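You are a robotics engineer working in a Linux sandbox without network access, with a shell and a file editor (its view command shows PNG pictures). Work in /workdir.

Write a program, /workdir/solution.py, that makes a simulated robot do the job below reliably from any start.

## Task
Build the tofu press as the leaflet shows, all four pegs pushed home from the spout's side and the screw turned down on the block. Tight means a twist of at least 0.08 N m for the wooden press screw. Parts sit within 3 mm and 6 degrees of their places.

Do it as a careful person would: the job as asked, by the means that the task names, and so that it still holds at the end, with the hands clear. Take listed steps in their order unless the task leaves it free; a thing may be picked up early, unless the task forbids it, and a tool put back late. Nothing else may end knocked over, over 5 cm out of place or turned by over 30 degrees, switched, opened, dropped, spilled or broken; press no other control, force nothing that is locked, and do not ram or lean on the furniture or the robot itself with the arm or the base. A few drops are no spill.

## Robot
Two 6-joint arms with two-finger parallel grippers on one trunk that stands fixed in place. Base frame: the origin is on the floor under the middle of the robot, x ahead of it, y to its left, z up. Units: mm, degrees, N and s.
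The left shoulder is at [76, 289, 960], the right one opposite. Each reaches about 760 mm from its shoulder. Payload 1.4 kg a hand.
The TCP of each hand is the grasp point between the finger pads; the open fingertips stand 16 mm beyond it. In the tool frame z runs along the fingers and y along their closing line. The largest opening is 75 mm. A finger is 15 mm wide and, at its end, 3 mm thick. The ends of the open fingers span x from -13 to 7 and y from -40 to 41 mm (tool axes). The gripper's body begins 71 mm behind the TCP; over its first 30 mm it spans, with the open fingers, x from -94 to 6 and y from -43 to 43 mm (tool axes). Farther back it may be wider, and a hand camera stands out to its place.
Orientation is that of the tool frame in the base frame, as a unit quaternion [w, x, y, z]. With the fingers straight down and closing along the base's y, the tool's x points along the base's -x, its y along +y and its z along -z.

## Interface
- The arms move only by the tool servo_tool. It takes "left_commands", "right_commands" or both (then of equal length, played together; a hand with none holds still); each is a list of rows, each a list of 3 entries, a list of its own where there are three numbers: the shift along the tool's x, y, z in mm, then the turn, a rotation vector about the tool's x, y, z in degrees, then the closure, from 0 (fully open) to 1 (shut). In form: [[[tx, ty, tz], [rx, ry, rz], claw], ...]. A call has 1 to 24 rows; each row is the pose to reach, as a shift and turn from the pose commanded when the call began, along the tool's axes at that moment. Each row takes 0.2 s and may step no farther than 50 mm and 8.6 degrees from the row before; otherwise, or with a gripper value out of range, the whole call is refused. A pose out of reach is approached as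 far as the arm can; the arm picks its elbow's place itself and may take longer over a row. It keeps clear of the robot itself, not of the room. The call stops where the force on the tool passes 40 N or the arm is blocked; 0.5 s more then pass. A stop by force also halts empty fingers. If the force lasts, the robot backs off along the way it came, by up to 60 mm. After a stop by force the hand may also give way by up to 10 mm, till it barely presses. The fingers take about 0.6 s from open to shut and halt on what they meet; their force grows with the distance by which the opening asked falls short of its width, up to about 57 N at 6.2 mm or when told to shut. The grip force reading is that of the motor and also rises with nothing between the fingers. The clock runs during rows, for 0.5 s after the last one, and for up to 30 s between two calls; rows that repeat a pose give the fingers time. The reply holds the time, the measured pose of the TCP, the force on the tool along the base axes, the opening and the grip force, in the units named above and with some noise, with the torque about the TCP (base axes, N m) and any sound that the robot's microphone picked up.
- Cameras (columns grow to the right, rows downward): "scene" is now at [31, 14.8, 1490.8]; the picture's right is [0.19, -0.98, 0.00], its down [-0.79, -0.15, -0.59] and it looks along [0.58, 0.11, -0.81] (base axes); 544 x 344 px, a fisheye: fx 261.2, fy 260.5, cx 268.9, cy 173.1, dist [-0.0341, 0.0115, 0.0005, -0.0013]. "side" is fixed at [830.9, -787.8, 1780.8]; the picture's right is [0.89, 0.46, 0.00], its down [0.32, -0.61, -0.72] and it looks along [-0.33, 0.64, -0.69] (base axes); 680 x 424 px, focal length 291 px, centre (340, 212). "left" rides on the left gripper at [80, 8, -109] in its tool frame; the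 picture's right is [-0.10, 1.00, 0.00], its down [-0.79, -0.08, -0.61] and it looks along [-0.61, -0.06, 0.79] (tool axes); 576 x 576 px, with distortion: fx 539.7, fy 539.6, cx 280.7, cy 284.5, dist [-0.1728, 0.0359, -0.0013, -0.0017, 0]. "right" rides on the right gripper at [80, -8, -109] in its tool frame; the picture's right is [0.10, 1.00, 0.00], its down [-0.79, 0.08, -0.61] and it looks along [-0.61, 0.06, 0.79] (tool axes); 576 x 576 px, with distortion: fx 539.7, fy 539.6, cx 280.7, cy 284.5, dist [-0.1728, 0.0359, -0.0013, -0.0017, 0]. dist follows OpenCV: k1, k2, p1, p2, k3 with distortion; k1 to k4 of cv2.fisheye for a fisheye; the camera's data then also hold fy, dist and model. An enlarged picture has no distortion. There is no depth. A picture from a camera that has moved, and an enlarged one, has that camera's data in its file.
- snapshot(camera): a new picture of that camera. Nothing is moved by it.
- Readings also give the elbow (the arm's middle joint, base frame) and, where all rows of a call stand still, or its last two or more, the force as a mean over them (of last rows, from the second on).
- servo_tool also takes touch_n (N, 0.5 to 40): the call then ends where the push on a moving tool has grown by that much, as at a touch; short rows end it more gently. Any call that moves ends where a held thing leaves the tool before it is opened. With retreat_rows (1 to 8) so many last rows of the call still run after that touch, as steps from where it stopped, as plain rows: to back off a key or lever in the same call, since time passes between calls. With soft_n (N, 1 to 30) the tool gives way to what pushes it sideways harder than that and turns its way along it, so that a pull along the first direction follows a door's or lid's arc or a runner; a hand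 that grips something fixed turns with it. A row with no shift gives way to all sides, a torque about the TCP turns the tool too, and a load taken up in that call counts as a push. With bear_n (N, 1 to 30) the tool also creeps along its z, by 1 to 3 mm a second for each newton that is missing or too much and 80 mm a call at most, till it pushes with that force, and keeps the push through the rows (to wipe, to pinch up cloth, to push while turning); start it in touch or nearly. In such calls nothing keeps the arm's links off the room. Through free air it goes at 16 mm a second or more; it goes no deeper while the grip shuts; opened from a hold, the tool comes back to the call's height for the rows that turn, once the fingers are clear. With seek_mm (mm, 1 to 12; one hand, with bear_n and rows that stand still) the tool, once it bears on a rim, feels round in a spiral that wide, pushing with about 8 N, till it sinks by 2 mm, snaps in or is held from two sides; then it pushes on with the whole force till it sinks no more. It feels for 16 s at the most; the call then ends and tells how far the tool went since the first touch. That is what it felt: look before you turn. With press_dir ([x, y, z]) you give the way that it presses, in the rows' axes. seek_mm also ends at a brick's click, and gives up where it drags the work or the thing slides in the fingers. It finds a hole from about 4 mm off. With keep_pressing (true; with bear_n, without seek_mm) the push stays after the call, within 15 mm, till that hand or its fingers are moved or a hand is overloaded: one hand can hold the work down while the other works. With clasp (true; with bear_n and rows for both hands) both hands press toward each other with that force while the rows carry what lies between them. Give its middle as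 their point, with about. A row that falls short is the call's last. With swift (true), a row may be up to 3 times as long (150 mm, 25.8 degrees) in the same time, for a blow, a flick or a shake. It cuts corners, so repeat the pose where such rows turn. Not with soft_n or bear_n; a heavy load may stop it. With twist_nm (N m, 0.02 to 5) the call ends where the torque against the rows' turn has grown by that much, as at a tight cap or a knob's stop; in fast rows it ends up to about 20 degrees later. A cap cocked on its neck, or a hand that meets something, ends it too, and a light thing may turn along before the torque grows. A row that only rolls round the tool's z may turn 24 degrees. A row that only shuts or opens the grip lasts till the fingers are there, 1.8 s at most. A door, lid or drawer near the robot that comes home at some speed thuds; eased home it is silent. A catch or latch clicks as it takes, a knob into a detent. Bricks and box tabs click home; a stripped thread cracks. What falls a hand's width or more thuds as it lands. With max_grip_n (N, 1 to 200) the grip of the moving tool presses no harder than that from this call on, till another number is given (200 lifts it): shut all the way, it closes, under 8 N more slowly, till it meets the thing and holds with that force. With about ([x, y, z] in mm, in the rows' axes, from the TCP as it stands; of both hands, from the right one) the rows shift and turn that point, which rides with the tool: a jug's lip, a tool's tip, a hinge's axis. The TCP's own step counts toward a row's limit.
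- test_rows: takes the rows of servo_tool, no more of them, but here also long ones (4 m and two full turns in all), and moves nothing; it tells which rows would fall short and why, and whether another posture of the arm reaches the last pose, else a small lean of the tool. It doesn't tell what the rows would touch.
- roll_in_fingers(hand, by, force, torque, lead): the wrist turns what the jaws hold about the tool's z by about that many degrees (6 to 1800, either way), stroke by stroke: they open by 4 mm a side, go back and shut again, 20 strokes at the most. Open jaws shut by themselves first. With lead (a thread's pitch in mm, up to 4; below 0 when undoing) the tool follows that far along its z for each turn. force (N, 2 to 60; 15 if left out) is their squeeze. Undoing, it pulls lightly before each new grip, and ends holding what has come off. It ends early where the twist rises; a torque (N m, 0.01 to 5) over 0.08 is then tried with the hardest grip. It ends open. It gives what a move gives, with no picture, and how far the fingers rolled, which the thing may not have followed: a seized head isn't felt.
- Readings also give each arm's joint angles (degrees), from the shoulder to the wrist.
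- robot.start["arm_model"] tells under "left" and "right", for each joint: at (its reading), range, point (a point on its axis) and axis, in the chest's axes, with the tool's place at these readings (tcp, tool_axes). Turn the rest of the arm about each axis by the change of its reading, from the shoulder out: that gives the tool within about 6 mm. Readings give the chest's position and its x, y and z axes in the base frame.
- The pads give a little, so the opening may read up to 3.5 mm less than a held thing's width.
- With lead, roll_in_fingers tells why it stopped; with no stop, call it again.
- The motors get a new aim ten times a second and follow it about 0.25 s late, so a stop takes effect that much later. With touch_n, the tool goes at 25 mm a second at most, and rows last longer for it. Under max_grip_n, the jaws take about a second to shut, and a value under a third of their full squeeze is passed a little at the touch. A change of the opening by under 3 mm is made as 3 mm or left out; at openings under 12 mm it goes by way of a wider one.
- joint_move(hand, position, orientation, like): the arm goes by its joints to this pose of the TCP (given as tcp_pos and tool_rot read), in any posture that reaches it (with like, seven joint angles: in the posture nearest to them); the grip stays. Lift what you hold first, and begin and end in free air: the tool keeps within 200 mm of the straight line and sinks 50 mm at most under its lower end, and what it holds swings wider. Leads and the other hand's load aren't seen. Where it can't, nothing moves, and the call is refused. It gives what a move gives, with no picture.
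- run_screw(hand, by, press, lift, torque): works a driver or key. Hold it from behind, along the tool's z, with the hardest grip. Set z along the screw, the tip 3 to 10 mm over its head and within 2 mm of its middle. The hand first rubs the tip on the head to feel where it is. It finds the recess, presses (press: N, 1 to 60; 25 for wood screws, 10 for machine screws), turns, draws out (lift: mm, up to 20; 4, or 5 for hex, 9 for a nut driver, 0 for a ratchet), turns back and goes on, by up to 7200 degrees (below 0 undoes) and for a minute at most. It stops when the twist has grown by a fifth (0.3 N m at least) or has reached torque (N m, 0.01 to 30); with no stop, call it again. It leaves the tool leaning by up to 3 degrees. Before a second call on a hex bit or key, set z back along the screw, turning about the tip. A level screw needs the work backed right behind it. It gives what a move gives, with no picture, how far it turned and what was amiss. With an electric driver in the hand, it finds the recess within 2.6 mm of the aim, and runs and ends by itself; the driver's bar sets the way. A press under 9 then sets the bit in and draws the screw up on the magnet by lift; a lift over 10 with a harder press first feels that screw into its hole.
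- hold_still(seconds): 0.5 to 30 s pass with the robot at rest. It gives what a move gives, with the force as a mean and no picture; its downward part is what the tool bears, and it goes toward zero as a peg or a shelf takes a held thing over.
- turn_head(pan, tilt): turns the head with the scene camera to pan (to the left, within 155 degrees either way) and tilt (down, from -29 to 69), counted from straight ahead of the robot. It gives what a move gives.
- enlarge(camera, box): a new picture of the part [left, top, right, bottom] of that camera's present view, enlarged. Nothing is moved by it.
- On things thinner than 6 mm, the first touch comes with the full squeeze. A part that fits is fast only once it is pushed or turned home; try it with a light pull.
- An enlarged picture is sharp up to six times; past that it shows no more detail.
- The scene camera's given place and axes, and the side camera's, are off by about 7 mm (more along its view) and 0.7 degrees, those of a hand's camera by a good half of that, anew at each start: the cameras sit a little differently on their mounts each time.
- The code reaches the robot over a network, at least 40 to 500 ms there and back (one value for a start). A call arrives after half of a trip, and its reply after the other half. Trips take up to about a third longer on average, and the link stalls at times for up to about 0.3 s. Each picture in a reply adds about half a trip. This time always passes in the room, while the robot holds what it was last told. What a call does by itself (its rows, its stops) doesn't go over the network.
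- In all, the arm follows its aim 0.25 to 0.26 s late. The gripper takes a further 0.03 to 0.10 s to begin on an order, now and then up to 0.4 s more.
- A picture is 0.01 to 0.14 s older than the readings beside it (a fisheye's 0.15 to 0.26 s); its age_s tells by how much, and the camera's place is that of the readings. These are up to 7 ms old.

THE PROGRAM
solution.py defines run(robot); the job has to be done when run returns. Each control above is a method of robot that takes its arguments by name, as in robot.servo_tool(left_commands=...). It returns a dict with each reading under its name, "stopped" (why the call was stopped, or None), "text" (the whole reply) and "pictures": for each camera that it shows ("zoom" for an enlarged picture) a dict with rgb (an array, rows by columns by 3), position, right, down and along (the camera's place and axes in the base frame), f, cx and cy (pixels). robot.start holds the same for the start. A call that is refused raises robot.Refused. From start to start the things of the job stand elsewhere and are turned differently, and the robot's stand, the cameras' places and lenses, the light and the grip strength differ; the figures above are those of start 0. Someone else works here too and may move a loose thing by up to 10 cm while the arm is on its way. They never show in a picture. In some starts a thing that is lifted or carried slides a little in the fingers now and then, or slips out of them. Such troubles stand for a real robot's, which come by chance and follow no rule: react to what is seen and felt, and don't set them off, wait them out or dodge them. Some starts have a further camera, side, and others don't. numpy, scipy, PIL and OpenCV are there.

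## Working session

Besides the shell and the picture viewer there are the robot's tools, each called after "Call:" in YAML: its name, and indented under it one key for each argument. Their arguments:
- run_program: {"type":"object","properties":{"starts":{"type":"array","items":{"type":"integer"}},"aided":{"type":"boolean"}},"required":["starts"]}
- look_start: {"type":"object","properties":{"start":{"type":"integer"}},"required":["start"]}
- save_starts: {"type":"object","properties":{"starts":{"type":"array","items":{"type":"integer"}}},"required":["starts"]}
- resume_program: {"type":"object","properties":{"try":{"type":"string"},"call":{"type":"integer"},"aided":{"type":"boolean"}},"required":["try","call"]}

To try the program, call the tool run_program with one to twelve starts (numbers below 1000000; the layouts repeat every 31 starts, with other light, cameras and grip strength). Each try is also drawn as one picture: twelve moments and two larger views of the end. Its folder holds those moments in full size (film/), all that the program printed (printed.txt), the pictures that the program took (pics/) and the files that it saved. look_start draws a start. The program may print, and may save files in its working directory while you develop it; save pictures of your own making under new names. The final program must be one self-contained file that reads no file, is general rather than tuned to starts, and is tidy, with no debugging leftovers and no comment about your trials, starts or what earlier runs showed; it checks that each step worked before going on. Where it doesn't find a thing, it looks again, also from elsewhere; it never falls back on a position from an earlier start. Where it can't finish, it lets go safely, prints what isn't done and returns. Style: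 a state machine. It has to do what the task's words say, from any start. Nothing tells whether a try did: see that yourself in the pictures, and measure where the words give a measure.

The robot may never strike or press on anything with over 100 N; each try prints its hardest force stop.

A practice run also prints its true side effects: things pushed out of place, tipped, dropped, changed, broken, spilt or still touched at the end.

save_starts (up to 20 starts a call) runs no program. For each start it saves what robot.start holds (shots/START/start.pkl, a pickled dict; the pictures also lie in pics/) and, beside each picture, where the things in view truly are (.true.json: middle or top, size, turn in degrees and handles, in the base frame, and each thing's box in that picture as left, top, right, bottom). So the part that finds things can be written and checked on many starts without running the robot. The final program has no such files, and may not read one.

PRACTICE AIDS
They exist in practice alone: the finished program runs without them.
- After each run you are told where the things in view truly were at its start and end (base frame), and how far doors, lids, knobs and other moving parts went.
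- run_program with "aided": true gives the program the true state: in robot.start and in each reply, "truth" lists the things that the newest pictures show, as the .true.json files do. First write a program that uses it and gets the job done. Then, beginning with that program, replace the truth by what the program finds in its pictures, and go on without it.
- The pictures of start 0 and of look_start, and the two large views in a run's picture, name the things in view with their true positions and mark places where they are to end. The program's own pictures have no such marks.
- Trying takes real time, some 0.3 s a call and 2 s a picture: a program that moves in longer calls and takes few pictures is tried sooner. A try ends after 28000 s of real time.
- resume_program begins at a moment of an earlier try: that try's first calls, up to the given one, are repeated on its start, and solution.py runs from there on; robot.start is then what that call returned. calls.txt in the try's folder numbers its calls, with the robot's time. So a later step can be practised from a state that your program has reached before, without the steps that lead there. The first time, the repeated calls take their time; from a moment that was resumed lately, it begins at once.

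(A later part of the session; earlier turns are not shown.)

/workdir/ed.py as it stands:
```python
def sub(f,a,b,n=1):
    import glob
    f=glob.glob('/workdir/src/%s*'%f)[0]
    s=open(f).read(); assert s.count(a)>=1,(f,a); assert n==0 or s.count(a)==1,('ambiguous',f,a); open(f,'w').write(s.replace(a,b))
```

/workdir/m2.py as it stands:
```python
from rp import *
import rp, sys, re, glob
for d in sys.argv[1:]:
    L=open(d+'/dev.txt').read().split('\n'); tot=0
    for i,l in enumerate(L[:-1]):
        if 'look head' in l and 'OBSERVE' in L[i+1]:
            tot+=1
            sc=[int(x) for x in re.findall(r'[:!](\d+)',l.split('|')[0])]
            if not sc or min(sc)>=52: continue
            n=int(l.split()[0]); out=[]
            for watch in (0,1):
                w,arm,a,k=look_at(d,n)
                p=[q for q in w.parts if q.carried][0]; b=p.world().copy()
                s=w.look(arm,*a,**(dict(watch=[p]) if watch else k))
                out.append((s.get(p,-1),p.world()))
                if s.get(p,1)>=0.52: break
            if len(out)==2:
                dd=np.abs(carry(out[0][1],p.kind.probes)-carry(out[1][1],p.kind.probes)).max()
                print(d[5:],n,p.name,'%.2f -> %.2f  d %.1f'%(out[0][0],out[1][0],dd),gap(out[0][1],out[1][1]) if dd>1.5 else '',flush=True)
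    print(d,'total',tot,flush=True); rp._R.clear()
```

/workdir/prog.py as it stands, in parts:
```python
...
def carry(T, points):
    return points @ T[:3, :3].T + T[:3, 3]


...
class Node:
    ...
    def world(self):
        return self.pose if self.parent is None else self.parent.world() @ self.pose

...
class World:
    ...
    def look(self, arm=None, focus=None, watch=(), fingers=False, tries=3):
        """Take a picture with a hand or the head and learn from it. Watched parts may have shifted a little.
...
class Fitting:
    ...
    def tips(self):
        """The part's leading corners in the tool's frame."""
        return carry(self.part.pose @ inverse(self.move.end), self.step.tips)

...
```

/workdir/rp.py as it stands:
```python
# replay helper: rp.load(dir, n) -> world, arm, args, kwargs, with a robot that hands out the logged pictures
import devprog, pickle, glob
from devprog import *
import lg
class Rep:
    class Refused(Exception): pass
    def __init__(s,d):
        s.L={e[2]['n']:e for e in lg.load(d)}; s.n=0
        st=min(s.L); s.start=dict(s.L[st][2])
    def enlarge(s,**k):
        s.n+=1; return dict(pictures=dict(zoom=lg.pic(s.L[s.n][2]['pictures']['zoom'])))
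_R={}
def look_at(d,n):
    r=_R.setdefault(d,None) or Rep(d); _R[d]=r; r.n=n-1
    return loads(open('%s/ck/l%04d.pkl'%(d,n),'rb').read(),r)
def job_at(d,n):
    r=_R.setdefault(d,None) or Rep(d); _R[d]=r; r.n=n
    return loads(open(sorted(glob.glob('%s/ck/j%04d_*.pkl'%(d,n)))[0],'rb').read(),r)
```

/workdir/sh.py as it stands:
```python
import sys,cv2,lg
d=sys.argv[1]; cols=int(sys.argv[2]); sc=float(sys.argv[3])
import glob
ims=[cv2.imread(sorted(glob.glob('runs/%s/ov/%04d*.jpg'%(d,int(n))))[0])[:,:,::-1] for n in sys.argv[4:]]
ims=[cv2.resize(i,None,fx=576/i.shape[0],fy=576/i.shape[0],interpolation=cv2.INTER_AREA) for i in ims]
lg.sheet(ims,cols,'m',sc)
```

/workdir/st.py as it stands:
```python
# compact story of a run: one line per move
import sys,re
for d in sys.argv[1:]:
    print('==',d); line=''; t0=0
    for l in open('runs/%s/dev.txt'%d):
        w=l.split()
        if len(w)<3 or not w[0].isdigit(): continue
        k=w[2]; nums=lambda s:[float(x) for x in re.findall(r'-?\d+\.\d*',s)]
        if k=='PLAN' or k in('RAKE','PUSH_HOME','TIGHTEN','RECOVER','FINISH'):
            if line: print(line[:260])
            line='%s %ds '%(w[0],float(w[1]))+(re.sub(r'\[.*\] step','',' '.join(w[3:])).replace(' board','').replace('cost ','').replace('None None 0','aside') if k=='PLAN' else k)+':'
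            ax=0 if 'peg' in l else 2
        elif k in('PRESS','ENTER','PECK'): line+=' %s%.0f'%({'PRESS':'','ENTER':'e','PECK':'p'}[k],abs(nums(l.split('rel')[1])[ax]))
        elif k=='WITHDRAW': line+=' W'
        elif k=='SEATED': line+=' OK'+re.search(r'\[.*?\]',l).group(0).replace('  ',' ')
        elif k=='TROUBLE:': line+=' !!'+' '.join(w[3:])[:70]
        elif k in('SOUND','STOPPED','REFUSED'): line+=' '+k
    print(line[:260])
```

```bash
cd /workdir; (python3 m2.py $(ls -d runs/024*) > m2a.out 2>&1 &  python3 m2.py $(ls -d runs/023*) > m2b.out 2>&1; wait); grep -h "array\|Error" m2a.out m2b.out | cut -c1-170; python3 st.py 025_start154 025_start142 025_start159 | grep -v "OK\[.\{0,20\}\]$" ; python3 st.py 025_start154 025_start142 | grep " end "
```

```text
024_start124 475 beam 0.45 -> 0.87  d 1.7 (array([-0. , -1.7,  0.2]), array([-0.2, -0.2, -0.1]))
024_start127 308 lid 0.39 -> 0.74  d 5.3 (array([ 0.1,  0.4, -3.7]), array([-1.3, -0. , -0. ]))
024_start127 312 lid 0.51 -> 0.80  d 2.7 (array([ 0. , -0.1,  0.7]), array([-1.7, -0.1,  0. ]))
024_start127 316 lid 0.48 -> 0.84  d 5.0 (array([ 0.2, -0.1, -2.9]), array([-1.8, -0.1,  0.1]))
024_start130 99 long board 0.29 -> 0.82  d 6.5 (array([ 0.5, -5.1, -2.5]), array([-2.4,  0.1, -0.1]))
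024_start130 103 long board 0.38 -> 0.84  d 7.0 (array([ 0. , -5. , -2.9]), array([-2.4,  0. ,  0.4]))
024_start130 107 long board 0.45 -> 0.83  d 6.5 (array([ 0.4, -3.3, -2.8]), array([-2.2, -0.2,  0.4]))
024_start130 111 long board 0.40 -> 0.85  d 4.2 (array([ 0.4, -2.4, -1.1]), array([-1.9, -0.1, -0.1]))
024_start131 248 lid 0.37 -> 0.87  d 2.5 (array([-0. , -2.5,  0.8]), array([-0., -0., -0.]))
024_start132 254 grate 0.38 -> 0.83  d 2.0 (array([-0.2, -1.9,  1.2]), array([ 0.1, -0.4,  0.1]))
024_start132 291 lid 0.33 -> 0.72  d 2.3 (array([-0.2, -2.2,  1.8]), array([-0.2, -0.4,  0. ]))
024_start132 297 lid 0.44 -> 0.88  d 1.7 (array([-0.2, -1.7,  1.2]), array([-0.3, -0. ,  0. ]))
024_start132 484 beam 0.49 -> 0.71  d 2.8 (array([-0.4, -2.6,  0.5]), array([-0.5,  0. , -0.3]))
024_start133 181 end board 0.12 -> 0.48  d 23.0 (array([-7.2, -0.6,  7. ]), array([-0.7, 13.2,  0.6]))
024_start133 185 end board 0.36 -> 0.77  d 8.1 (array([ 0.5, -0.3,  4.6]), array([-0.2,  2.8,  0.3]))
023_start21 205 grate 0.36 -> 0.71  d 5.4 (array([ 0.1, -2.4, -2.7]), array([-2.3, -0.1, -0. ]))
023_start23 69 long board 0.29 -> 0.86  d 3.3 (array([-0.3, -3.3,  0.2]), array([-1. ,  0.3,  0.2]))
023_start23 82 long board 0.50 -> 0.88  d 2.0 (array([-0.4, -1.6,  0.3]), array([-0.9,  0.4,  0. ]))
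023_start24 268 block 0.46 -> -1.00  d 4.3 (array([ 1. , -3.1,  4.3]), array([-1.9, -0.6,  0. ]))
023_start26 226 grate 0.50 -> 0.68  d 1.9 (array([ 0. , -0.5, -0.5]), array([ 1.2, -0. ,  0.1]))
023_start26 524 peg 0.45 -> 0.64  d 3.6 (array([-0.7, -0.8, -1.4]), array([ 0.1, -4. ,  2.4]))
023_start27 174 end board 0.44 -> 0.61  d 2.0 (array([-0.6,  0. ,  0.3]), array([0. , 1.3, 0. ]))
023_start27 177 end board 0.48 -> 0.61  d 3.9 (array([-1.4,  0.2,  0.6]), array([0.2, 2.7, 0.1]))
023_start27 181 end board 0.41 -> 0.67  d 3.3 (array([0.5, 0.1, 1.9]), array([0.1, 1.1, 0.1]))
023_start27 184 end board 0.39 -> 0.62  d 2.9 (array([ 0.6, -0. ,  1.8]), array([0.1, 0.8, 0.2]))
023_start27 187 end board 0.37 -> 0.59  d 3.2 (array([0.5, 0. , 1.9]), array([0.1, 1.1, 0.1]))
023_start27 190 end board 0.38 -> 0.66  d 3.4 (array([1.1, 0.1, 2.4]), array([0.1, 0.8, 0.2]))
023_start27 193 end board 0.37 -> 0.62  d 3.0 (array([ 1.4, -0. ,  2.1]), array([0.1, 0.7, 0.2]))
023_start27 253 grate 0.35 -> 0.74  d 1.9 (array([ 0. , -1.8, -0. ]), array([-0.7,  0. , -0.1]))
023_start29 143 end board 0.45 -> 0.85  d 8.9 (array([-3.5,  0.1,  0.7]), array([0.3, 6.7, 0. ]))
== 025_start154
22 59s block left 2.7 w45  aside:
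41 99s screw left 6.7 w57  aside:
59 132s base left 1.9 w49  aside:
123 227s end left 3.6 w12  aside:
143 270s end left 3.3 w12  2 (1, 1) 0: e56 44 36 26 30 30 31 31 30 30 30 30 30 27 30 29 30 29 30 W e53 40 31 31 27 31 31 26 30 30 31 27 30 28 30 29 30 30 30 W !!the end board does not go in
224 410s RECOVER:
232 426s RECOVER:
397 688s upright right 5.3 w34  aside:
447 781s RAKE:
456 799s upright right 4.9 w34  aside:
529 912s PUSH_HOME:
570 983s PUSH_HOME:
634 1088s PUSH_HOME:
670 1142s RECOVER:
709 1201s PUSH_HOME:
719 1219s TIGHTEN:
732 1246s TIGHTEN:
744 1268s TIGHTEN:
757 1291s TIGHTEN:
773 1318s TIGHTEN:
784 1338s TIGHTEN:
798 1362s TIGHTEN:
812 1387s TIGHTEN:
828 1415s TIGHTEN:
840 1435s TIGHTEN:
852 1459s TIGHTEN:
865 1480s TIGHTEN:
881 1508s TIGHTEN:
893 1529s TIGHTEN:
906 1553s TIGHTEN:
919 1575s TIGHTEN:
937 1605s TIGHTEN:
950 1626s TIGHTEN:
965 1653s TIGHTEN:
980 1677s TIGHTEN:
999 1709s TIGHTEN:
1017 1736s TIGHTEN:
1049 1776s TIGHTEN:
1089 1823s TIGHTEN:
1133 1879s TIGHTEN:
1150 1905s PUSH_HOME:
1160 1923s PUSH_HOME:
1176 1951s FINISH:
== 025_start142
22 59s screw right 6.3 w57  aside:
42 97s base left 1.9 w49  aside:
126 234s end right 1.9 w12  2 (1, -1) 0: e52 40 31 28 28 28 29 29 29 29 29 29 27 29 29 30 28 28 29 W e52 41 32 26 30 28 29 29 30 28 26 28 30 29 29 30 29 29 29 W e52 40 31 28 30 28 30 29 27 27 30 29 30 30 30 30 30 29 29 W !!the end board does not go in
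242 464s RECOVER:
251 481s RECOVER:
399 725s upright right 5.2 w34  aside:
447 808s RAKE:
510 912s PUSH_HOME:
552 983s PUSH_HOME:
589 1052s peg right 4.6 w16  12 (1, 1) 0: !!the right hand has missed the peg
600 1070s RECOVER:
633 1122s PUSH_HOME:
665 1173s PUSH_HOME:
705 1245s PUSH_HOME:
718 1272s TIGHTEN:
731 1303s TIGHTEN:
743 1324s TIGHTEN:
756 1347s TIGHTEN:
771 1375s TIGHTEN:
783 1399s TIGHTEN:
795 1421s TIGHTEN:
807 1443s TIGHTEN:
822 1469s TIGHTEN:
833 1490s TIGHTEN:
846 1513s TIGHTEN:
860 1536s TIGHTEN:
876 1565s TIGHTEN:
887 1586s TIGHTEN:
898 1606s TIGHTEN:
910 1626s TIGHTEN:
926 1654s TIGHTEN:
938 1674s TIGHTEN:
951 1697s TIGHTEN:
965 1721s TIGHTEN:
984 1752s TIGHTEN:
1006 1783s TIGHTEN:
1044 1830s TIGHTEN:
1086 1883s PUSH_HOME:
1096 1901s PUSH_HOME:
1109 1924s FINISH:
== 025_start159
21 47s grate right 6.7 w14  aside:
39 83s block left 2.7 w45  aside:
59 118s screw right 8.3 w57  aside:
79 157s base left 1.9 w49  aside:
92 184s long left 1.3 w17  0 (-1, -1) 0: STOPPED !!the left arm was stopped: stopped in row 19 (left hand): the held thin
104 202s RECOVER:
115 212s long left 3.4 w17  0 (-1, -1) 0: e15 16 W e12 11 W e9 7 W e7 6 7 6 W !!the long board does not go in
181 317s RECOVER:
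190 331s RECOVER:
229 402s RECOVER: !!the long board is out of reach
238 411s RECOVER:
244 411s long right 15.6 w17  aside: !!the right hand has missed the long board
255 485s RECOVER:
264 492s long right 20.5 w17  aside: !!the right hand has missed the long board
275 528s RECOVER:
284 535s long right 25.5 w17  aside: !!the right hand has missed the long board
295 567s RECOVER:
304 574s long right 30.5 w17  aside: !!the right hand has missed the long board
315 605s RECOVER:
324 612s long right 35.5 w17  aside: !!the long board is out of reach
326 635s RECOVER:
335 661s long right 8.6 w17  1 (1, -1) 0: !!the right hand has missed the long board
123 227s end left 3.6 w12  aside:
143 270s end left 3.3 w12  2 (1, 1) 0: e56 44 36 26 30 30 31 31 30 30 30 30 30 27 30 29 30 29 30 W e53 40 31 31 27 31 31 26 30 30 31 27 30 28 30 29 30 30 30 W !!the end board does not go in
241 434s end left 2.6 w12  2 (1, 1) 0: e56 44 31 25 18 6 1 OK[0.4 0.2 0.1]
270 480s end left 0.2 w12  3 (1, 1) 0: e54 45 30 26 31 26 18 10 0 OK[-0.8 0.5 0.4]
126 234s end right 1.9 w12  2 (1, -1) 0: e52 40 31 28 28 28 29 29 29 29 29 29 27 29 29 30 28 28 29 W e52 41 32 26 30 28 29 29 30 28 26 28 30 29 29 30 29 29 29 W e52 40 31 28 30 28 30 29 27 27 30 29 30 30 30 30 30 29 29 W !!the end board does not go in
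260 488s end right 0.2 w12  2 (1, -1) 0: e53 42 32 26 18 8 1 OK[ 0.1 -1.2 0.4]
291 537s end left 0.2 w12  3 (1, 1) 0: e53 43 31 22 19 10 0 OK[ 0.3 -0.9 0.8]
```

```bash
cd /workdir; python3 - <<'E'
from ed import sub
sub('70','self.world.look(None, carry(self.arm.pose, self.tips().mean(0)))','self.world.look(None, carry(self.arm.pose, self.tips().mean(0)), watch=[self.part])')
E
awk '$1>=150 && $1<=200' runs/025_start154/dev.txt | grep -v "    move" | cut -c1-170; echo;  awk '$1>=134 && $1<=180' runs/025_start142/dev.txt | grep -v "    move" | cut -c1-170
```

```text
 151  282.2   jaws (0,) -> 11.2 hand [0.4 0.2 0.8][ 0.   0.2 -0. ]
 153  284.1   look left 0.1s end:74 screw:69 hand [1.3 0.6 0.6][ 0.1 -0.1 -0.1] | 
 153  284.1 FIT
 156  292.1   look left 0.2s right:65 base:76 uprig:83 uprig:91 long:77 end:83 hand [-0.2  1.8 -3.1][ 0.6  0.2 -0.1] | 
 158  293.9   look left 0.1s right:65 base:79 uprig:81 uprig:91 long:79 long:98 end:83 hand [ 0.1 -0.1 -0.3][ 0.2 -0.  -0.1] | 
 159  293.9   look head 0.2s right:89 base:71 uprig:90 lid:79 long:88  | 
 159  293.9   OBSERVE rel [ 1.3 -4.5 66.3] [-12.1  -0.1   0.1] tips [ 1.3 -4.6 65.2]
 161  296.8   ALIGN rel [-1.  -2.3 63.4] [-12.    0.2  -0.1] tips [-1.  -2.5 62. ]
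 162  300.4   ENTER rel [ 2.2  1.2 56.2] [-0.1 -0.2  0.1] tips [ 2.2  1.3 56.5]
 163  301.7   PRESS rel [-2.3 -1.1 44.4] [ 0.2  0.3 -0.1] tips [-2.3 -1.2 44.1]
 164  303.2   PRESS rel [ 1.8  2.5 35.9] [0.2 0.  0.3] tips [ 1.8  2.8 35.9]
 165  303.2   look left 0.2s right:59 base:75 uprig:83 long:61 long:79 end:82 hand [-1.4 -0.9 -0.3][ 0.  -0.1 -0.1] | 
 166  303.2   look head 0.1s right:91 base:76 end:76  | 
 166  303.2   OBSERVE rel [ 0.7  1.2 35.9] [ 0.1 -0.3  0.3] tips [ 0.6  1.6 36.3]
 167  306.2   PRESS rel [-3.1 -0.9 26.5] [-0.6 -0.4  0.1] tips [-3.1 -0.7 26.9]
 168  309.1   PRESS rel [ 0.3 -0.9 30.5] [-0.6 -0.9  0.2] tips [ 0.3 -0.6 31.5]
 169  311.5   PRESS rel [-1.  -1.1 29.8] [-0.7 -0.5  0.1] tips [-1.  -1.  30.4]
 170  314.0   PRESS rel [ 2.2 -0.9 30.6] [-1.  -0.7  0.2] tips [ 2.1 -0.7 31.4]
 171  314.0   look left 0.1s right:58 base:58 uprig:77 long:54 long:86 end:88 hand [ 2.2  1.5 -0.5][0.2 0.1 0.2] | 
 172  314.0   look head 0.1s right:93 base:74 end:88  | 
 172  314.0   OBSERVE rel [ 4.5  0.3 30.1] [-0.8 -0.7  0.4] tips [ 4.5  0.9 30.8]
 173  317.4   PRESS rel [-3.1 -4.7 30.9] [-1.4 -0.8 -0.1] tips [-3.1 -4.8 31.7]
 174  320.2   PRESS rel [ 2.1 -0.5 29.7] [-0.9 -0.7  0.2] tips [ 2.1 -0.2 30.5]
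 175  322.7   PRESS rel [ 0.1 -0.3 29.8] [-1.  -0.9  0.1] tips [ 0.1 -0.1 30.8]
 176  325.2   PRESS rel [ 0.7 -0.4 29.9] [-1.  -0.9  0. ] tips [ 0.7 -0.4 30.9]
 177  325.2   look left 0.2s base:63 uprig:84 long:56 long:86 end:87 hand [1.5 1.  0.3][0.1 0.  0. ] | 
 178  325.2   look head 0.1s right:93 base:74 long:61 end:85  | 
 178  325.2   OBSERVE rel [ 2.4  0.4 30.3] [-0.8 -0.9  0.1] tips [ 2.4  0.6 31.3]
 179  328.4   PRESS rel [-3.6  0.  29.9] [-1.  -0.9  0. ] tips [-3.6  0.1 30.9]
 180  331.3   PRESS rel [ 2.6 -0.2 29.8] [-0.8 -0.9 -0.1] tips [ 2.6 -0.3 30.8]
 181  333.9   PRESS rel [-4.3 -0.3 26.9] [-0.8 -0.5  0.1] tips [-4.3 -0.2 27.4]
 182  337.0   PRESS rel [ 3.7 -0.3 29.7] [-1.  -0.6 -0.1] tips [ 3.7 -0.4 30.4]
 183  337.0   look left 0.2s right:58 base:62 uprig:82 long:57 long:84 end:88 hand [0.8 0.6 0.4][ 0.2 -0.1  0.1] | 
 184  337.0   look head 0.2s right:93 base:72 end:81  | 
 184  337.0   OBSERVE rel [ 4.9  0.1 30. ] [-0.9 -0.7  0.1] tips [ 4.8  0.3 30.8]
 185  340.4   PRESS rel [-3.9 -0.5 29.4] [-0.9 -0.9 -0.1] tips [-3.9 -0.6 30.4]
 186  343.3   PRESS rel [ 2.9  0.  30.1] [-0.8 -0.5  0.1] tips [ 2.9  0.1 30.7]
 187  345.9   PRESS rel [-3.4 -0.4 29.2] [-1.4 -0.9  0. ] tips [-3.4 -0.4 30.1]
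 188  348.8   PRESS rel [ 2.5 -0.1 29.9] [-1.1 -0.6  0.2] tips [ 2.5  0.1 30.6]
 189  348.8   look left 0.2s right:54 base:73 uprig:85 long:56 long:88 end:89 hand [1.  0.5 0.2][ 0.2 -0.  -0. ] | 
 190  348.8   look head 0.2s right:93 base:74 end:87  | 
 190  348.8   OBSERVE rel [ 3.7  0.3 30.1] [-0.9 -0.7  0.2] tips [ 3.7  0.6 30.8]
 190  348.8   CROSS rel [ 3.7  0.3 30.1] [-0.9 -0.7  0.2] tips [ 3.7  0.6 30.8]
 191  351.9   WITHDRAW rel [ 2.2 -0.2 62.9] [-0.2 -0.2  0.1] tips [ 2.1 -0.  63.1]
 193  353.7   look left 0.2s right:68 base:78 uprig:83 uprig:91 long:76 long:98 end:94 hand [0.9 0.  0.4][ 0.1  0.  -0.1] | 
 194  353.7   look head 0.2s right:93 base:77 uprig:85 lid:86 long:74  | 
 194  353.7   OBSERVE rel [ 0.9 -3.  67.7] [-11.3   0.   -0.3] tips [ 1.  -3.5 66.5]
 194  353.7   ALIGN rel [ 0.9 -3.  67.7] [-11.3   0.   -0.3] tips [ 1.  -3.5 66.5]
 195  358.7   ENTER rel [ 1.5  2.7 53.3] [-0.3  0.   0.4] tips [ 1.4  3.2 53.3]
 196  359.9   PRESS rel [-2.5  0.6 39.9] [ 0.4  0.1 -0.2] tips [-2.5  0.3 39.8]
 197  361.2   PRESS rel [-0.2  1.7 31.2] [0.1 0.4 0.1] tips [-0.2  1.8 30.7]
 198  361.2   look left 0.2s right:62 base:70 uprig:85 long:58 long:83 end:92 hand [-0.9 -1.2  0.9][ 0.2 -0.  -0.2] | 
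 199  361.2   look head 0.2s right:89 base:77 end:72  | 
 199  361.2   OBSERVE rel [-1.2  0.5 32.1] [ 0.3  0.4 -0.1] tips [-1.2  0.3 31.6]
 200  364.3   PRESS rel [ 1.6 -1.4 30.7] [-1.  -0.9  0.1] tips [ 1.6 -1.2 31.7]

 136  258.6   jaws (0,) -> 11.0 hand [ 0.1 -0.3 -0.3][ 0.   0.1 -0. ]
 138  260.5   look right 1.1s left:51 end:44 end:87 peg:85 peg:80 peg:68 hand [-0.4 -0.3 -0.6][-0.1 -0.1 -0. ] | end b[1.6 1.  2.5][-1.3 -3.8 -0. ]
 138  260.5 FIT
 141  268.8   look right 0.2s base:96 long:93 end:60 hand [0.9 2.1 2.9][-0.  -0.3  0. ] | end b[ 1.4 -0.5  1.9][0.8 1.6 0.1]
 143  271.0   look right 0.1s base:87 long:89 end:69 hand [-0.1  0.5  1.2][-0.2  0.  -0.1] | 
 144  271.0   look head 0.2s right:90 base:80 lid:60 long:85 long:88 end:73  | 
 144  271.0   OBSERVE rel [ 2.4  2.3 66.1] [11.6  0.6 -0.3] tips [ 2.3  2.1 64.1]
 145  273.0   ALIGN rel [ 0.9  2.9 63.6] [11.9  0.1 -0.1] tips [ 0.9  2.9 62.3]
 146  276.7   ENTER rel [-1.  -0.  51.7] [ 0.3  0.4 -0.1] tips [-1.  -0.1 51.1]
 147  278.0   PRESS rel [-3.3  0.  40. ] [-0.3  0.6  0.2] tips [-3.3  0.3 39.3]
 148  279.3   PRESS rel [-2.8 -1.3 30.9] [-0.2  0.6 -0.2] tips [-2.8 -1.5 30.2]
 149  279.3   look right 0.2s right:85 base:81 long:82 long:70 end:82 hand [0.  1.4 1.8][-0.1  0.1  0.2] | 
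 150  279.3   look head 0.2s right:85 base:81 long:84 long:84 end:78  | 
 150  279.3   OBSERVE rel [-3.   0.  32.4] [-0.4  1.1 -0. ] tips [-3.  -0.  31.2]
 151  282.9   PRESS rel [-1.5 -1.8 28.2] [ 0.3 -1.   0. ] tips [-1.5 -1.7 29.4]
 152  285.8   PRESS rel [-1.9  1.1 28.2] [ 0.3 -0.7 -0.2] tips [-1.9  0.8 29.1]
 153  288.7   PRESS rel [-1.5 -0.9 27.9] [ 0.3 -0.6  0.1] tips [-1.5 -0.8 28.6]
 154  291.9   PRESS rel [ 2.6  1.3 29.4] [ 0.3 -1.1 -0.2] tips [ 2.6  1.  30.8]
 155  291.9   look right 0.2s right:86 base:82 long:72 long:86 end:84 hand [-0.5 -1.1  0.9][-0.2  0.  -0.1] | 
 156  291.9   look head 0.2s right:83 base:80 uprig:96 long:75 long:76 end:75  | 
 156  291.9   OBSERVE rel [ 2.5 -0.2 30.2] [ 0.1 -1.  -0.3] tips [ 2.4 -0.6 31.5]
 157  295.5   PRESS rel [-2.  -2.  28.6] [ 0.2 -0.7  0.1] tips [-2.  -1.8 29.5]
 158  298.6   PRESS rel [ 1.   1.1 29. ] [ 0.2 -1.  -0.2] tips [ 1.   0.8 30.3]
 159  301.3   PRESS rel [-0.9 -1.2 28.6] [ 0.1 -0.8 -0.2] tips [-0.9 -1.4 29.5]
 160  304.3   PRESS rel [ 0.2  1.2 28.6] [ 0.2 -0.6  0.4] tips [ 0.2  1.6 29.3]
 161  304.3   look right 0.2s right:86 base:87 long:88 long:83 end:85 hand [-0.1 -0.   0.9][-0.1  0.  -0. ] | 
 162  304.3   look head 0.2s right:86 base:83 long:84 long:80 end:77  | 
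 162  304.3   OBSERVE rel [ 0.   0.8 29.4] [ 0.1 -0.5  0.3] tips [ 0.   1.2 30. ]
 163  307.9   PRESS rel [-0.7 -2.2 29.3] [ 0.5 -1.3 -0.6] tips [-0.8 -2.9 30.8]
 164  311.0   PRESS rel [-0.5  2.  27. ] [-0.  -0.5  0.5] tips [-0.4  2.5 27.6]
 165  314.0   PRESS rel [-3.5 -2.  28.7] [ 0.4 -0.9 -0.6] tips [-3.6 -2.7 29.7]
 166  317.3   PRESS rel [ 3.   1.9 29.3] [ 0.4 -0.7  0.5] tips [ 3.1  2.5 30.1]
 167  317.3   look right 0.2s right:82 base:76 long:79 long:57 end:87 hand [-0.5  0.3  0.4][-0.3 -0.2  0.1] | 
 168  317.3   look head 0.3s right:84 base:76 long!29 long:37 end:73  | 
 168  317.3   OBSERVE rel [ 3.5  1.6 29.7] [ 0.1 -0.8  0.8] tips [ 3.5  2.7 30.7]
 169  321.1   PRESS rel [-3.   2.3 29.6] [ 0.4 -1.1 -0.1] tips [-3.   2.2 30.9]
 170  324.4   PRESS rel [ 3.9 -1.7 28.5] [ 0.3 -0.6  0. ] tips [ 3.9 -1.7 29.2]
 171  327.3   PRESS rel [-5.6  0.6 28.4] [ 0.2 -0.8 -0.1] tips [-5.7  0.5 29.4]
 172  330.8   PRESS rel [ 5.6 -2.  29. ] [ 0.3 -0.8 -0. ] tips [ 5.6 -2.  30. ]
 173  330.8   look right 0.2s right:90 base:85 long:80 long:79 end:82 hand [-0.7  1.1  1. ][-0.1  0.1  0. ] | 
 174  330.8   look head 0.2s right:86 base:77 long:83 long:84 end:82  | 
 174  330.8   OBSERVE rel [ 4.2 -0.7 30. ] [ 0.2 -0.6 -0.1] tips [ 4.2 -0.8 30.7]
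 174  330.8   CROSS rel [ 4.2 -0.7 30. ] [ 0.2 -0.6 -0.1] tips [ 4.2 -0.8 30.7]
 175  334.1   WITHDRAW rel [ 1.4  0.9 64.3] [ 0.1 -0.5  0. ] tips [ 1.4  1.  64.9]
 177  336.0   look right 0.2s base:64 long:88 end:80 hand [-0.6  0.5  1.1][-0.1 -0.1 -0. ] | 
 178  336.0   look head 0.2s right:90 base:81 lid:59 long:71 long:85 end:75  | 
 178  336.0   OBSERVE rel [-1.2  3.7 69. ] [11.9 -0.2 -0. ] tips [-1.2  3.8 68. ]
 179  338.2   ALIGN rel [-0.1  2.6 64.1] [12. -0. -0.] tips [-0.1  2.7 62.9]
 180  341.9   ENTER rel [ 0.  -0.5 52.1] [0.2 0.2 0. ] tips [ 0.  -0.5 51.8]
```

```bash
cd /workdir; python3 sh.py 025_start142 3 0.9 143 144 161 162 173 174; cp pics/m.png pics/m1.png; python3 sh.py 025_start154 3 0.9 158 159 177 178 189 190
```

```text
(no output)
```

View /workdir/pics/m1.png

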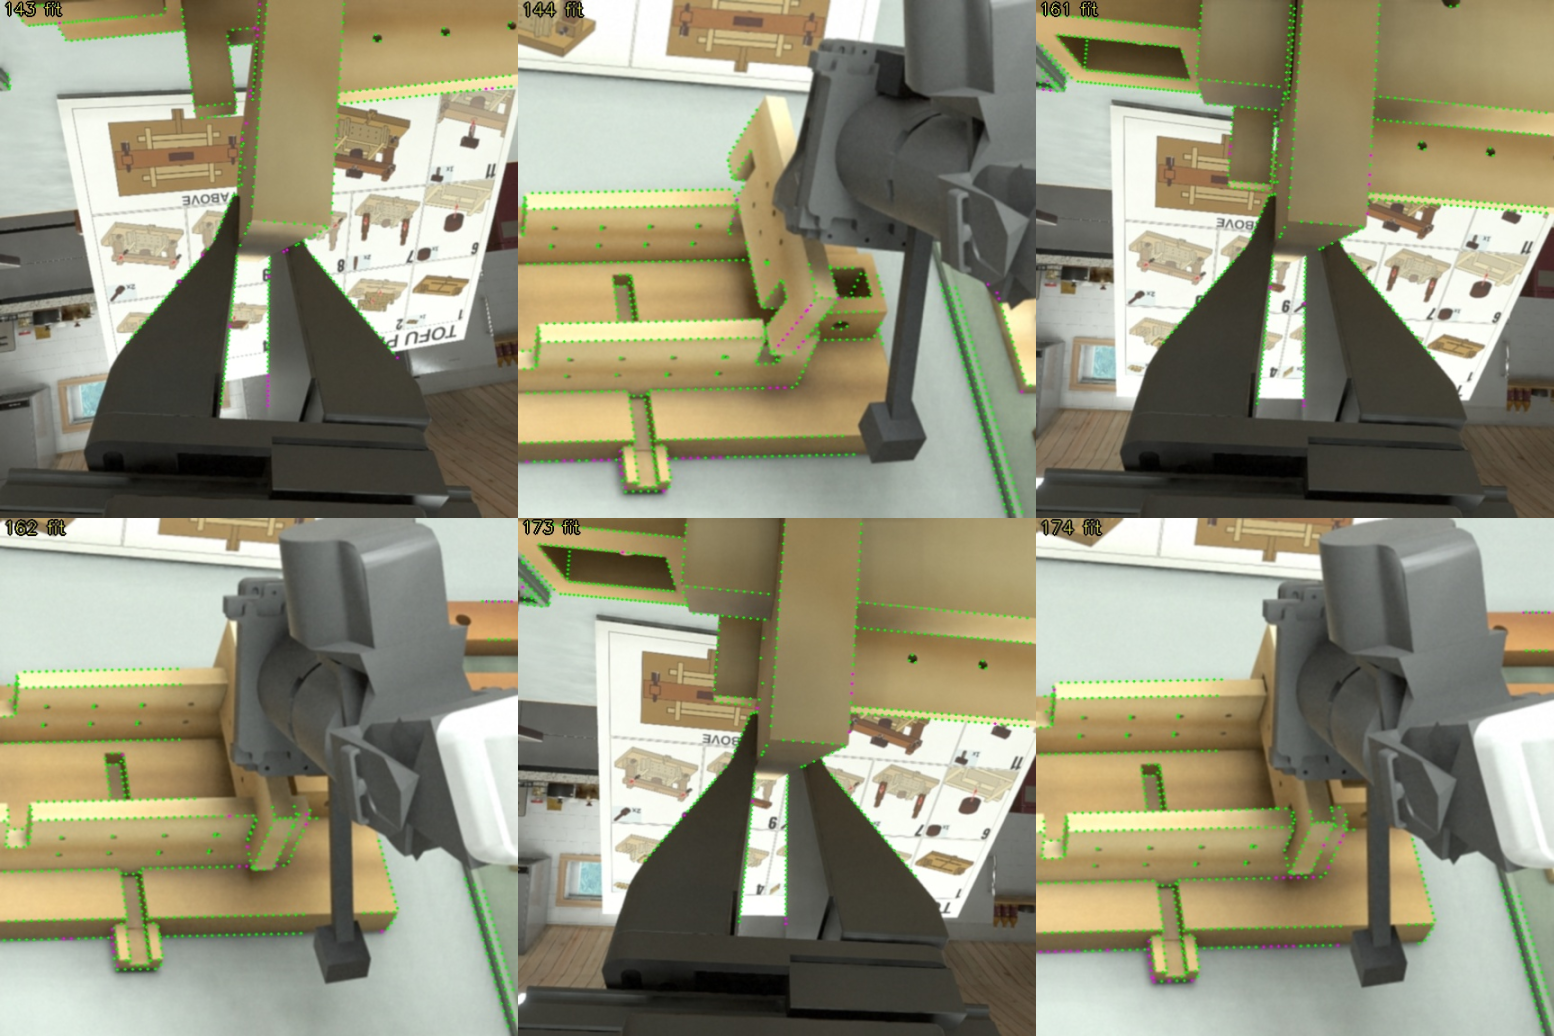

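View /workdir/pics/m.png

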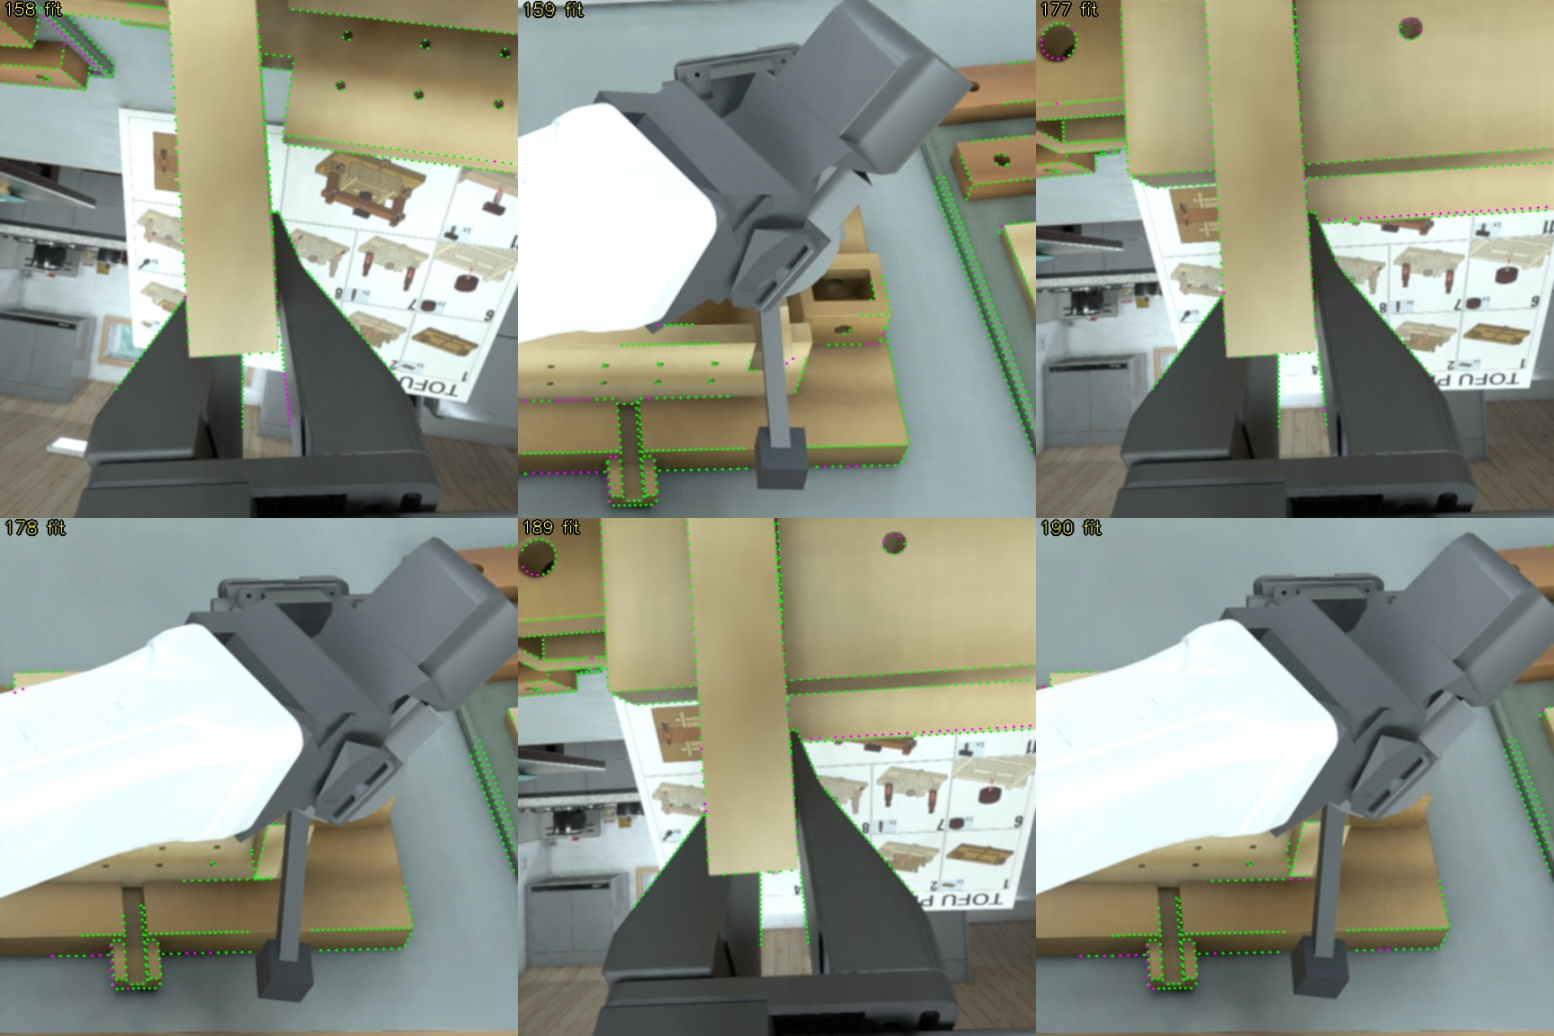

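```bash
cd /workdir; cat > m3.py <<'E'
import sys,re,glob
nums=lambda s:[float(x) for x in re.findall(r'-?\d+\.\d*',s)]
for d in sorted(glob.glob('runs/02[2345]*')):
    cur=None
    try: L=open(d+'/dev.txt')
    except: continue
    for l in L:
        w=l.split()
        if len(w)<3 or not w[0].isdigit(): continue
        k=w[2]
        if k in('PLAN','RECOVER') or k=='SEATED':
            if cur: 
                if k=='SEATED' or cur['p']:
                    P=cur['p']; n=sum(1 for p in P if 25.9<p[2]<40)
                    ps=next((p for p in P if p[2]<25.9),None)
                    print(d[5:].replace('start',''),cur['h'],'n',n,'OK' if k=='SEATED' else 'FAIL',ps)
            cur=None
            if k=='PLAN' and w[3]=='end' and 'step None' not in l:
                v=nums(l); cur=dict(h='%s %s %s dir %s step %s'%(w[0],w[5][0],w[7],v[-3:],l.split('step')[1].split()[0]),p=[])
        elif cur and k=='PRESS': cur['p'].append(nums(l.split('rel')[1])[:6])
E
python3 m3.py | cut -c1-140
```

```text
023_110 103 l 1.2 dir [-0.0, 0.6, -0.8] step 2 n 3 OK [-3.2, -0.4, 25.2, -0.8, -0.5, 0.1]
023_110 135 l 0.2 dir [0.0, -0.2, -1.0] step 3 n 1 OK [0.4, 2.6, 24.5, -0.3, -0.5, -0.1]
023_20 83 l 0.2 dir [0.0, 0.5, -0.9] step 2 n 1 OK [-3.2, -0.3, 23.9, -0.4, -0.2, -0.0]
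023_20 115 l 0.2 dir [-0.0, -0.2, -1.0] step 3 n 1 OK [0.5, 1.7, 25.6, -0.5, -1.1, 0.3]
023_21 120 l 2.1 dir [0.9, 0.0, -0.5] step 2 n 1 OK [-2.0, 0.3, 24.0, -0.5, -0.2, -0.1]
023_21 149 l 1.2 dir [-0.0, 0.3, -0.9] step 3 n 1 OK [0.4, 1.6, 25.2, -0.1, -0.7, -0.0]
023_22 69 r 2.2 dir [0.0, 0.8, -0.6] step 2 n 18 OK [-4.1, -1.3, 24.7, 0.1, -0.6, -0.3]
023_22 134 l 0.2 dir [-0.0, -0.5, -0.9] step 3 n 2 OK [-3.4, -0.8, 24.5, -1.1, -0.4, -0.2]
023_23 121 l 3.5 dir [0.0, -0.8, -0.6] step 2 n 1 OK [-4.0, -1.5, 24.4, -0.8, -0.2, 0.2]
023_23 156 l 0.2 dir [0.0, -0.3, -0.9] step 3 n 2 OK [-2.2, -1.1, 24.2, -0.3, -0.6, 0.1]
023_24 119 l 0.8 dir [0.1, 0.6, -0.8] step 2 n 1 OK [-3.3, -1.8, 25.3, -0.5, -0.6, -0.1]
023_24 150 l 0.8 dir [0.0, 0.3, -0.9] step 3 n 3 OK [-1.7, -0.9, 24.5, 0.0, -0.8, -0.3]
023_25 89 r 4.2 dir [-0.0, 0.8, -0.6] step 2 n 42 OK [-5.2, 0.2, 25.3, 0.3, -0.3, 0.2]
023_25 200 l 0.2 dir [0.0, -0.3, -0.9] step 3 n 1 OK [-2.1, -1.1, 23.9, -0.4, -0.6, 0.0]
023_26 122 l 2.5 dir [0.0, 0.6, -0.8] step 2 n 4 OK [-1.9, -1.4, 25.7, -0.6, -0.4, 0.0]
023_26 172 l 0.2 dir [-0.0, -0.3, -0.9] step 3 n 1 OK [-1.3, -0.7, 24.7, -0.1, -0.6, 0.0]
023_27 146 l 3.5 dir [0.0, 0.8, -0.6] step 2 n 1 OK [-4.3, 0.2, 22.2, -0.4, -0.2, 0.0]
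023_27 197 l 0.9 dir [0.0, 0.3, -0.9] step 3 n 2 OK [-3.9, -1.3, 24.3, -0.6, -0.4, -0.0]
023_28 123 l 2.3 dir [-0.0, 0.6, -0.8] step 2 n 1 OK [-3.3, -0.2, 23.7, -0.4, -0.3, -0.0]
023_28 155 l 0.2 dir [0.0, -0.3, -0.9] step 3 n 4 OK [-2.4, -0.4, 25.0, -0.3, -0.8, 0.1]
023_29 99 l 0.2 dir [-0.0, 0.5, -0.9] step 2 n 18 OK [-2.0, -1.5, 25.7, -0.7, -0.8, -0.0]
023_29 163 l 0.2 dir [0.0, 0.3, -0.9] step 3 n 5 FAIL None
023_29 237 l 0.2 dir [0.2, 0.0, -1.0] step 3 n 1 OK [0.8, 2.9, 24.4, -0.1, -1.0, 0.2]
023_30 143 l 3.5 dir [0.8, -0.4, -0.5] step 2 n 2 FAIL [-7.3, 15.2, 25.5, 2.8, 1.0, 0.5]
024_124 122 l 3.7 dir [0.0, -0.8, -0.6] step 2 n 1 OK [-2.9, -0.8, 24.6, -0.7, -0.5, -0.2]
024_124 154 l 1.5 dir [0.0, -0.3, -0.9] step 3 n 1 OK [-1.3, -0.5, 25.1, -0.3, -0.5, -0.4]
024_125 101 l 4.5 dir [-0.0, 0.6, -0.8] step 2 n 2 OK [-2.4, -1.0, 24.6, -0.5, -0.3, -0.1]
024_125 134 l 0.2 dir [0.0, -0.3, -0.9] step 3 n 1 OK [-2.5, 0.4, 23.9, 0.2, -0.5, -0.2]
024_126 138 l 3.3 dir [0.7, -0.4, -0.5] step 2 n 1 OK [-1.6, 0.5, 24.3, -0.2, -0.5, 0.1]
024_126 169 l 0.2 dir [-0.0, -0.5, -0.9] step 3 n 1 OK [-1.8, -1.0, 24.5, -0.1, -0.7, 0.2]
024_127 136 l 0.2 dir [0.0, 0.5, -0.9] step 2 n 1 OK [-2.4, -0.0, 24.1, -0.0, -0.2, -0.1]
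024_127 167 l 3.0 dir [0.0, 0.5, -0.9] step 3 n 13 FAIL None
024_127 227 l 0.2 dir [0.5, -0.0, -0.9] step 3 n 3 OK [-2.1, 1.4, 17.4, -0.2, -0.3, 0.1]
024_128 138 l 0.2 dir [0.0, 0.3, -0.9] step 2 n 1 OK [-1.2, 0.8, 23.7, -0.2, -0.5, -0.3]
024_128 169 l 0.2 dir [0.0, 0.2, -1.0] step 3 n 1 OK [-1.2, 2.6, 23.9, 0.1, -0.4, -0.2]
024_129 118 l 2.6 dir [0.8, 0.0, -0.6] step 2 n 4 OK [-3.6, -0.9, 24.3, -0.5, -0.2, -0.0]
024_129 157 l 0.2 dir [-0.0, -0.3, -0.9] step 3 n 1 OK [-1.6, -0.9, 23.1, -0.5, -0.5, -0.1]
024_130 136 r 1.9 dir [0.0, 0.8, -0.6] step 2 n 2 OK [-3.4, 1.5, 24.8, 0.4, -0.3, 0.4]
024_130 169 l 0.2 dir [-0.0, -0.5, -0.9] step 3 n 1 OK [-0.7, 0.2, 23.4, -0.5, -0.7, -0.2]
024_131 129 l 0.2 dir [-0.0, 0.5, -0.9] step 2 n 1 OK [-3.1, -0.8, 25.1, -0.6, -0.7, -0.1]
024_131 160 l 0.2 dir [0.0, -0.2, -1.0] step 3 n 2 OK [-0.6, 1.9, 22.9, -0.2, -1.0, 0.2]
024_132 157 l 0.2 dir [0.0, 0.3, -0.9] step 2 n 1 OK [-2.7, -0.5, 22.1, -0.3, -0.5, -0.1]
024_132 188 l 0.2 dir [0.0, 0.3, -0.9] step 3 n 4 OK [0.2, 2.3, 25.5, -0.3, -0.7, 0.2]
024_133 158 l 3.2 dir [0.4, 0.7, -0.6] step 2 n 1 FAIL [-6.7, 1.9, 23.2, 0.9, 1.9, -0.1]
024_134 117 l 4.1 dir [-0.0, 0.8, -0.6] step 2 n 2 OK [-2.2, 0.3, 24.0, -0.4, -0.1, 0.2]
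024_134 148 l 0.2 dir [-0.0, 0.3, -0.9] step 3 n 1 OK [-1.8, 0.2, 25.2, 0.0, -0.8, -0.1]
024_30 143 l 3.5 dir [0.7, -0.4, -0.5] step 2 n 1 OK [-2.2, 0.6, 23.6, -0.4, -0.3, 0.1]
024_30 174 l 0.5 dir [0.0, 0.3, -0.9] step 3 n 1 OK [-1.8, -1.2, 25.2, -0.6, -0.7, -0.1]
025_135 133 l 5.7 dir [-0.0, -0.8, -0.6] step 2 n 1 OK [-4.3, -0.4, 22.8, -0.5, -0.4, 0.0]
025_135 170 l 0.2 dir [-0.0, -0.3, -0.9] step 3 n 1 OK [-0.5, 1.3, 23.3, -0.3, -0.3, -0.2]
025_136 122 l 0.2 dir [0.0, 0.5, -0.9] step 2 n 1 OK [-2.1, 0.6, 24.7, -0.2, -0.6, -0.0]
025_136 153 l 0.2 dir [-0.0, -0.2, -1.0] step 3 n 1 OK [-1.4, 0.7, 23.4, -0.5, -0.0, -0.2]
025_137 103 l 2.8 dir [-0.0, 0.8, -0.6] step 2 n 2 OK [-3.9, 1.0, 24.0, -0.5, -0.5, 0.1]
025_137 134 l 0.3 dir [-0.0, 0.3, -0.9] step 3 n 70 FAIL None
025_137 335 l 1.1 dir [-0.1, -0.6, -0.8] step 2 n 1 OK [-6.8, 2.1, 19.6, 0.1, 0.1, -0.5]
025_138 125 l 1.2 dir [0.0, 0.8, -0.6] step 2 n 1 OK [-4.7, 0.3, 24.4, -0.6, -0.8, 0.1]
025_138 158 l 0.2 dir [0.0, 0.3, -0.9] step 3 n 17 OK [-1.7, 0.1, 25.5, -0.0, -0.8, -0.2]
025_139 98 l 0.2 dir [-0.0, 0.5, -0.9] step 2 n 1 OK [-3.9, 0.1, 24.4, -0.2, -0.3, 0.1]
025_139 129 l 0.2 dir [0.0, 0.3, -0.9] step 3 n 18 OK [-4.2, -1.3, 25.2, -0.1, -0.5, -0.1]
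025_140 115 l 2.5 dir [-0.0, 0.8, -0.6] step 2 n 1 OK [-3.3, -1.3, 23.3, -0.7, -0.5, -0.1]
025_140 146 l 0.2 dir [0.0, -0.2, -1.0] step 3 n 1 OK [1.4, 1.5, 22.9, -0.2, -0.5, -0.0]
025_142 126 r 1.9 dir [-0.0, 0.8, -0.6] step 2 n 52 FAIL None
025_142 260 r 0.2 dir [0.3, -0.0, -0.9] step 2 n 1 OK [-3.1, -3.0, 25.6, 0.1, -0.8, -0.1]
025_142 291 l 0.2 dir [0.0, -0.5, -0.9] step 3 n 1 OK [-2.3, -0.1, 22.2, -0.2, -0.3, 0.1]
025_143 143 l 2.3 dir [0.0, 0.6, -0.8] step 2 n 2 OK [-2.8, -0.0, 25.3, -0.2, -0.5, 0.0]
025_143 174 l 0.2 dir [0.0, 0.3, -0.9] step 3 n 1 OK [-1.0, 0.8, 25.8, -0.2, -0.5, -0.1]
025_154 143 l 3.3 dir [0.0, 0.8, -0.6] step 2 n 35 FAIL None
025_154 241 l 2.6 dir [0.7, -0.4, -0.6] step 2 n 1 OK [-2.6, -1.4, 25.0, -0.9, -0.7, 0.3]
025_154 270 l 0.2 dir [0.0, 0.3, -0.9] step 3 n 3 OK [-2.1, -0.8, 25.8, -0.8, -0.4, -0.1]
025_155 151 l 3.2 dir [0.4, -0.8, -0.5] step 2 n 1 OK [-4.8, -1.2, 22.3, -0.3, -0.1, -0.3]
025_155 185 l 1.7 dir [-0.0, -0.3, -0.9] step 3 n 3 OK [-2.1, -0.6, 24.6, -0.4, -0.5, -0.1]
025_164 104 l 8.0 dir [-0.0, 0.8, -0.6] step 2 n 0 OK [-6.4, -0.2, 21.1, 0.6, 1.9, -0.3]
025_164 137 l 1.5 dir [-0.0, 0.3, -0.9] step 3 n 1 OK [-2.3, 0.1, 25.7, -0.1, -0.5, -0.1]
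```

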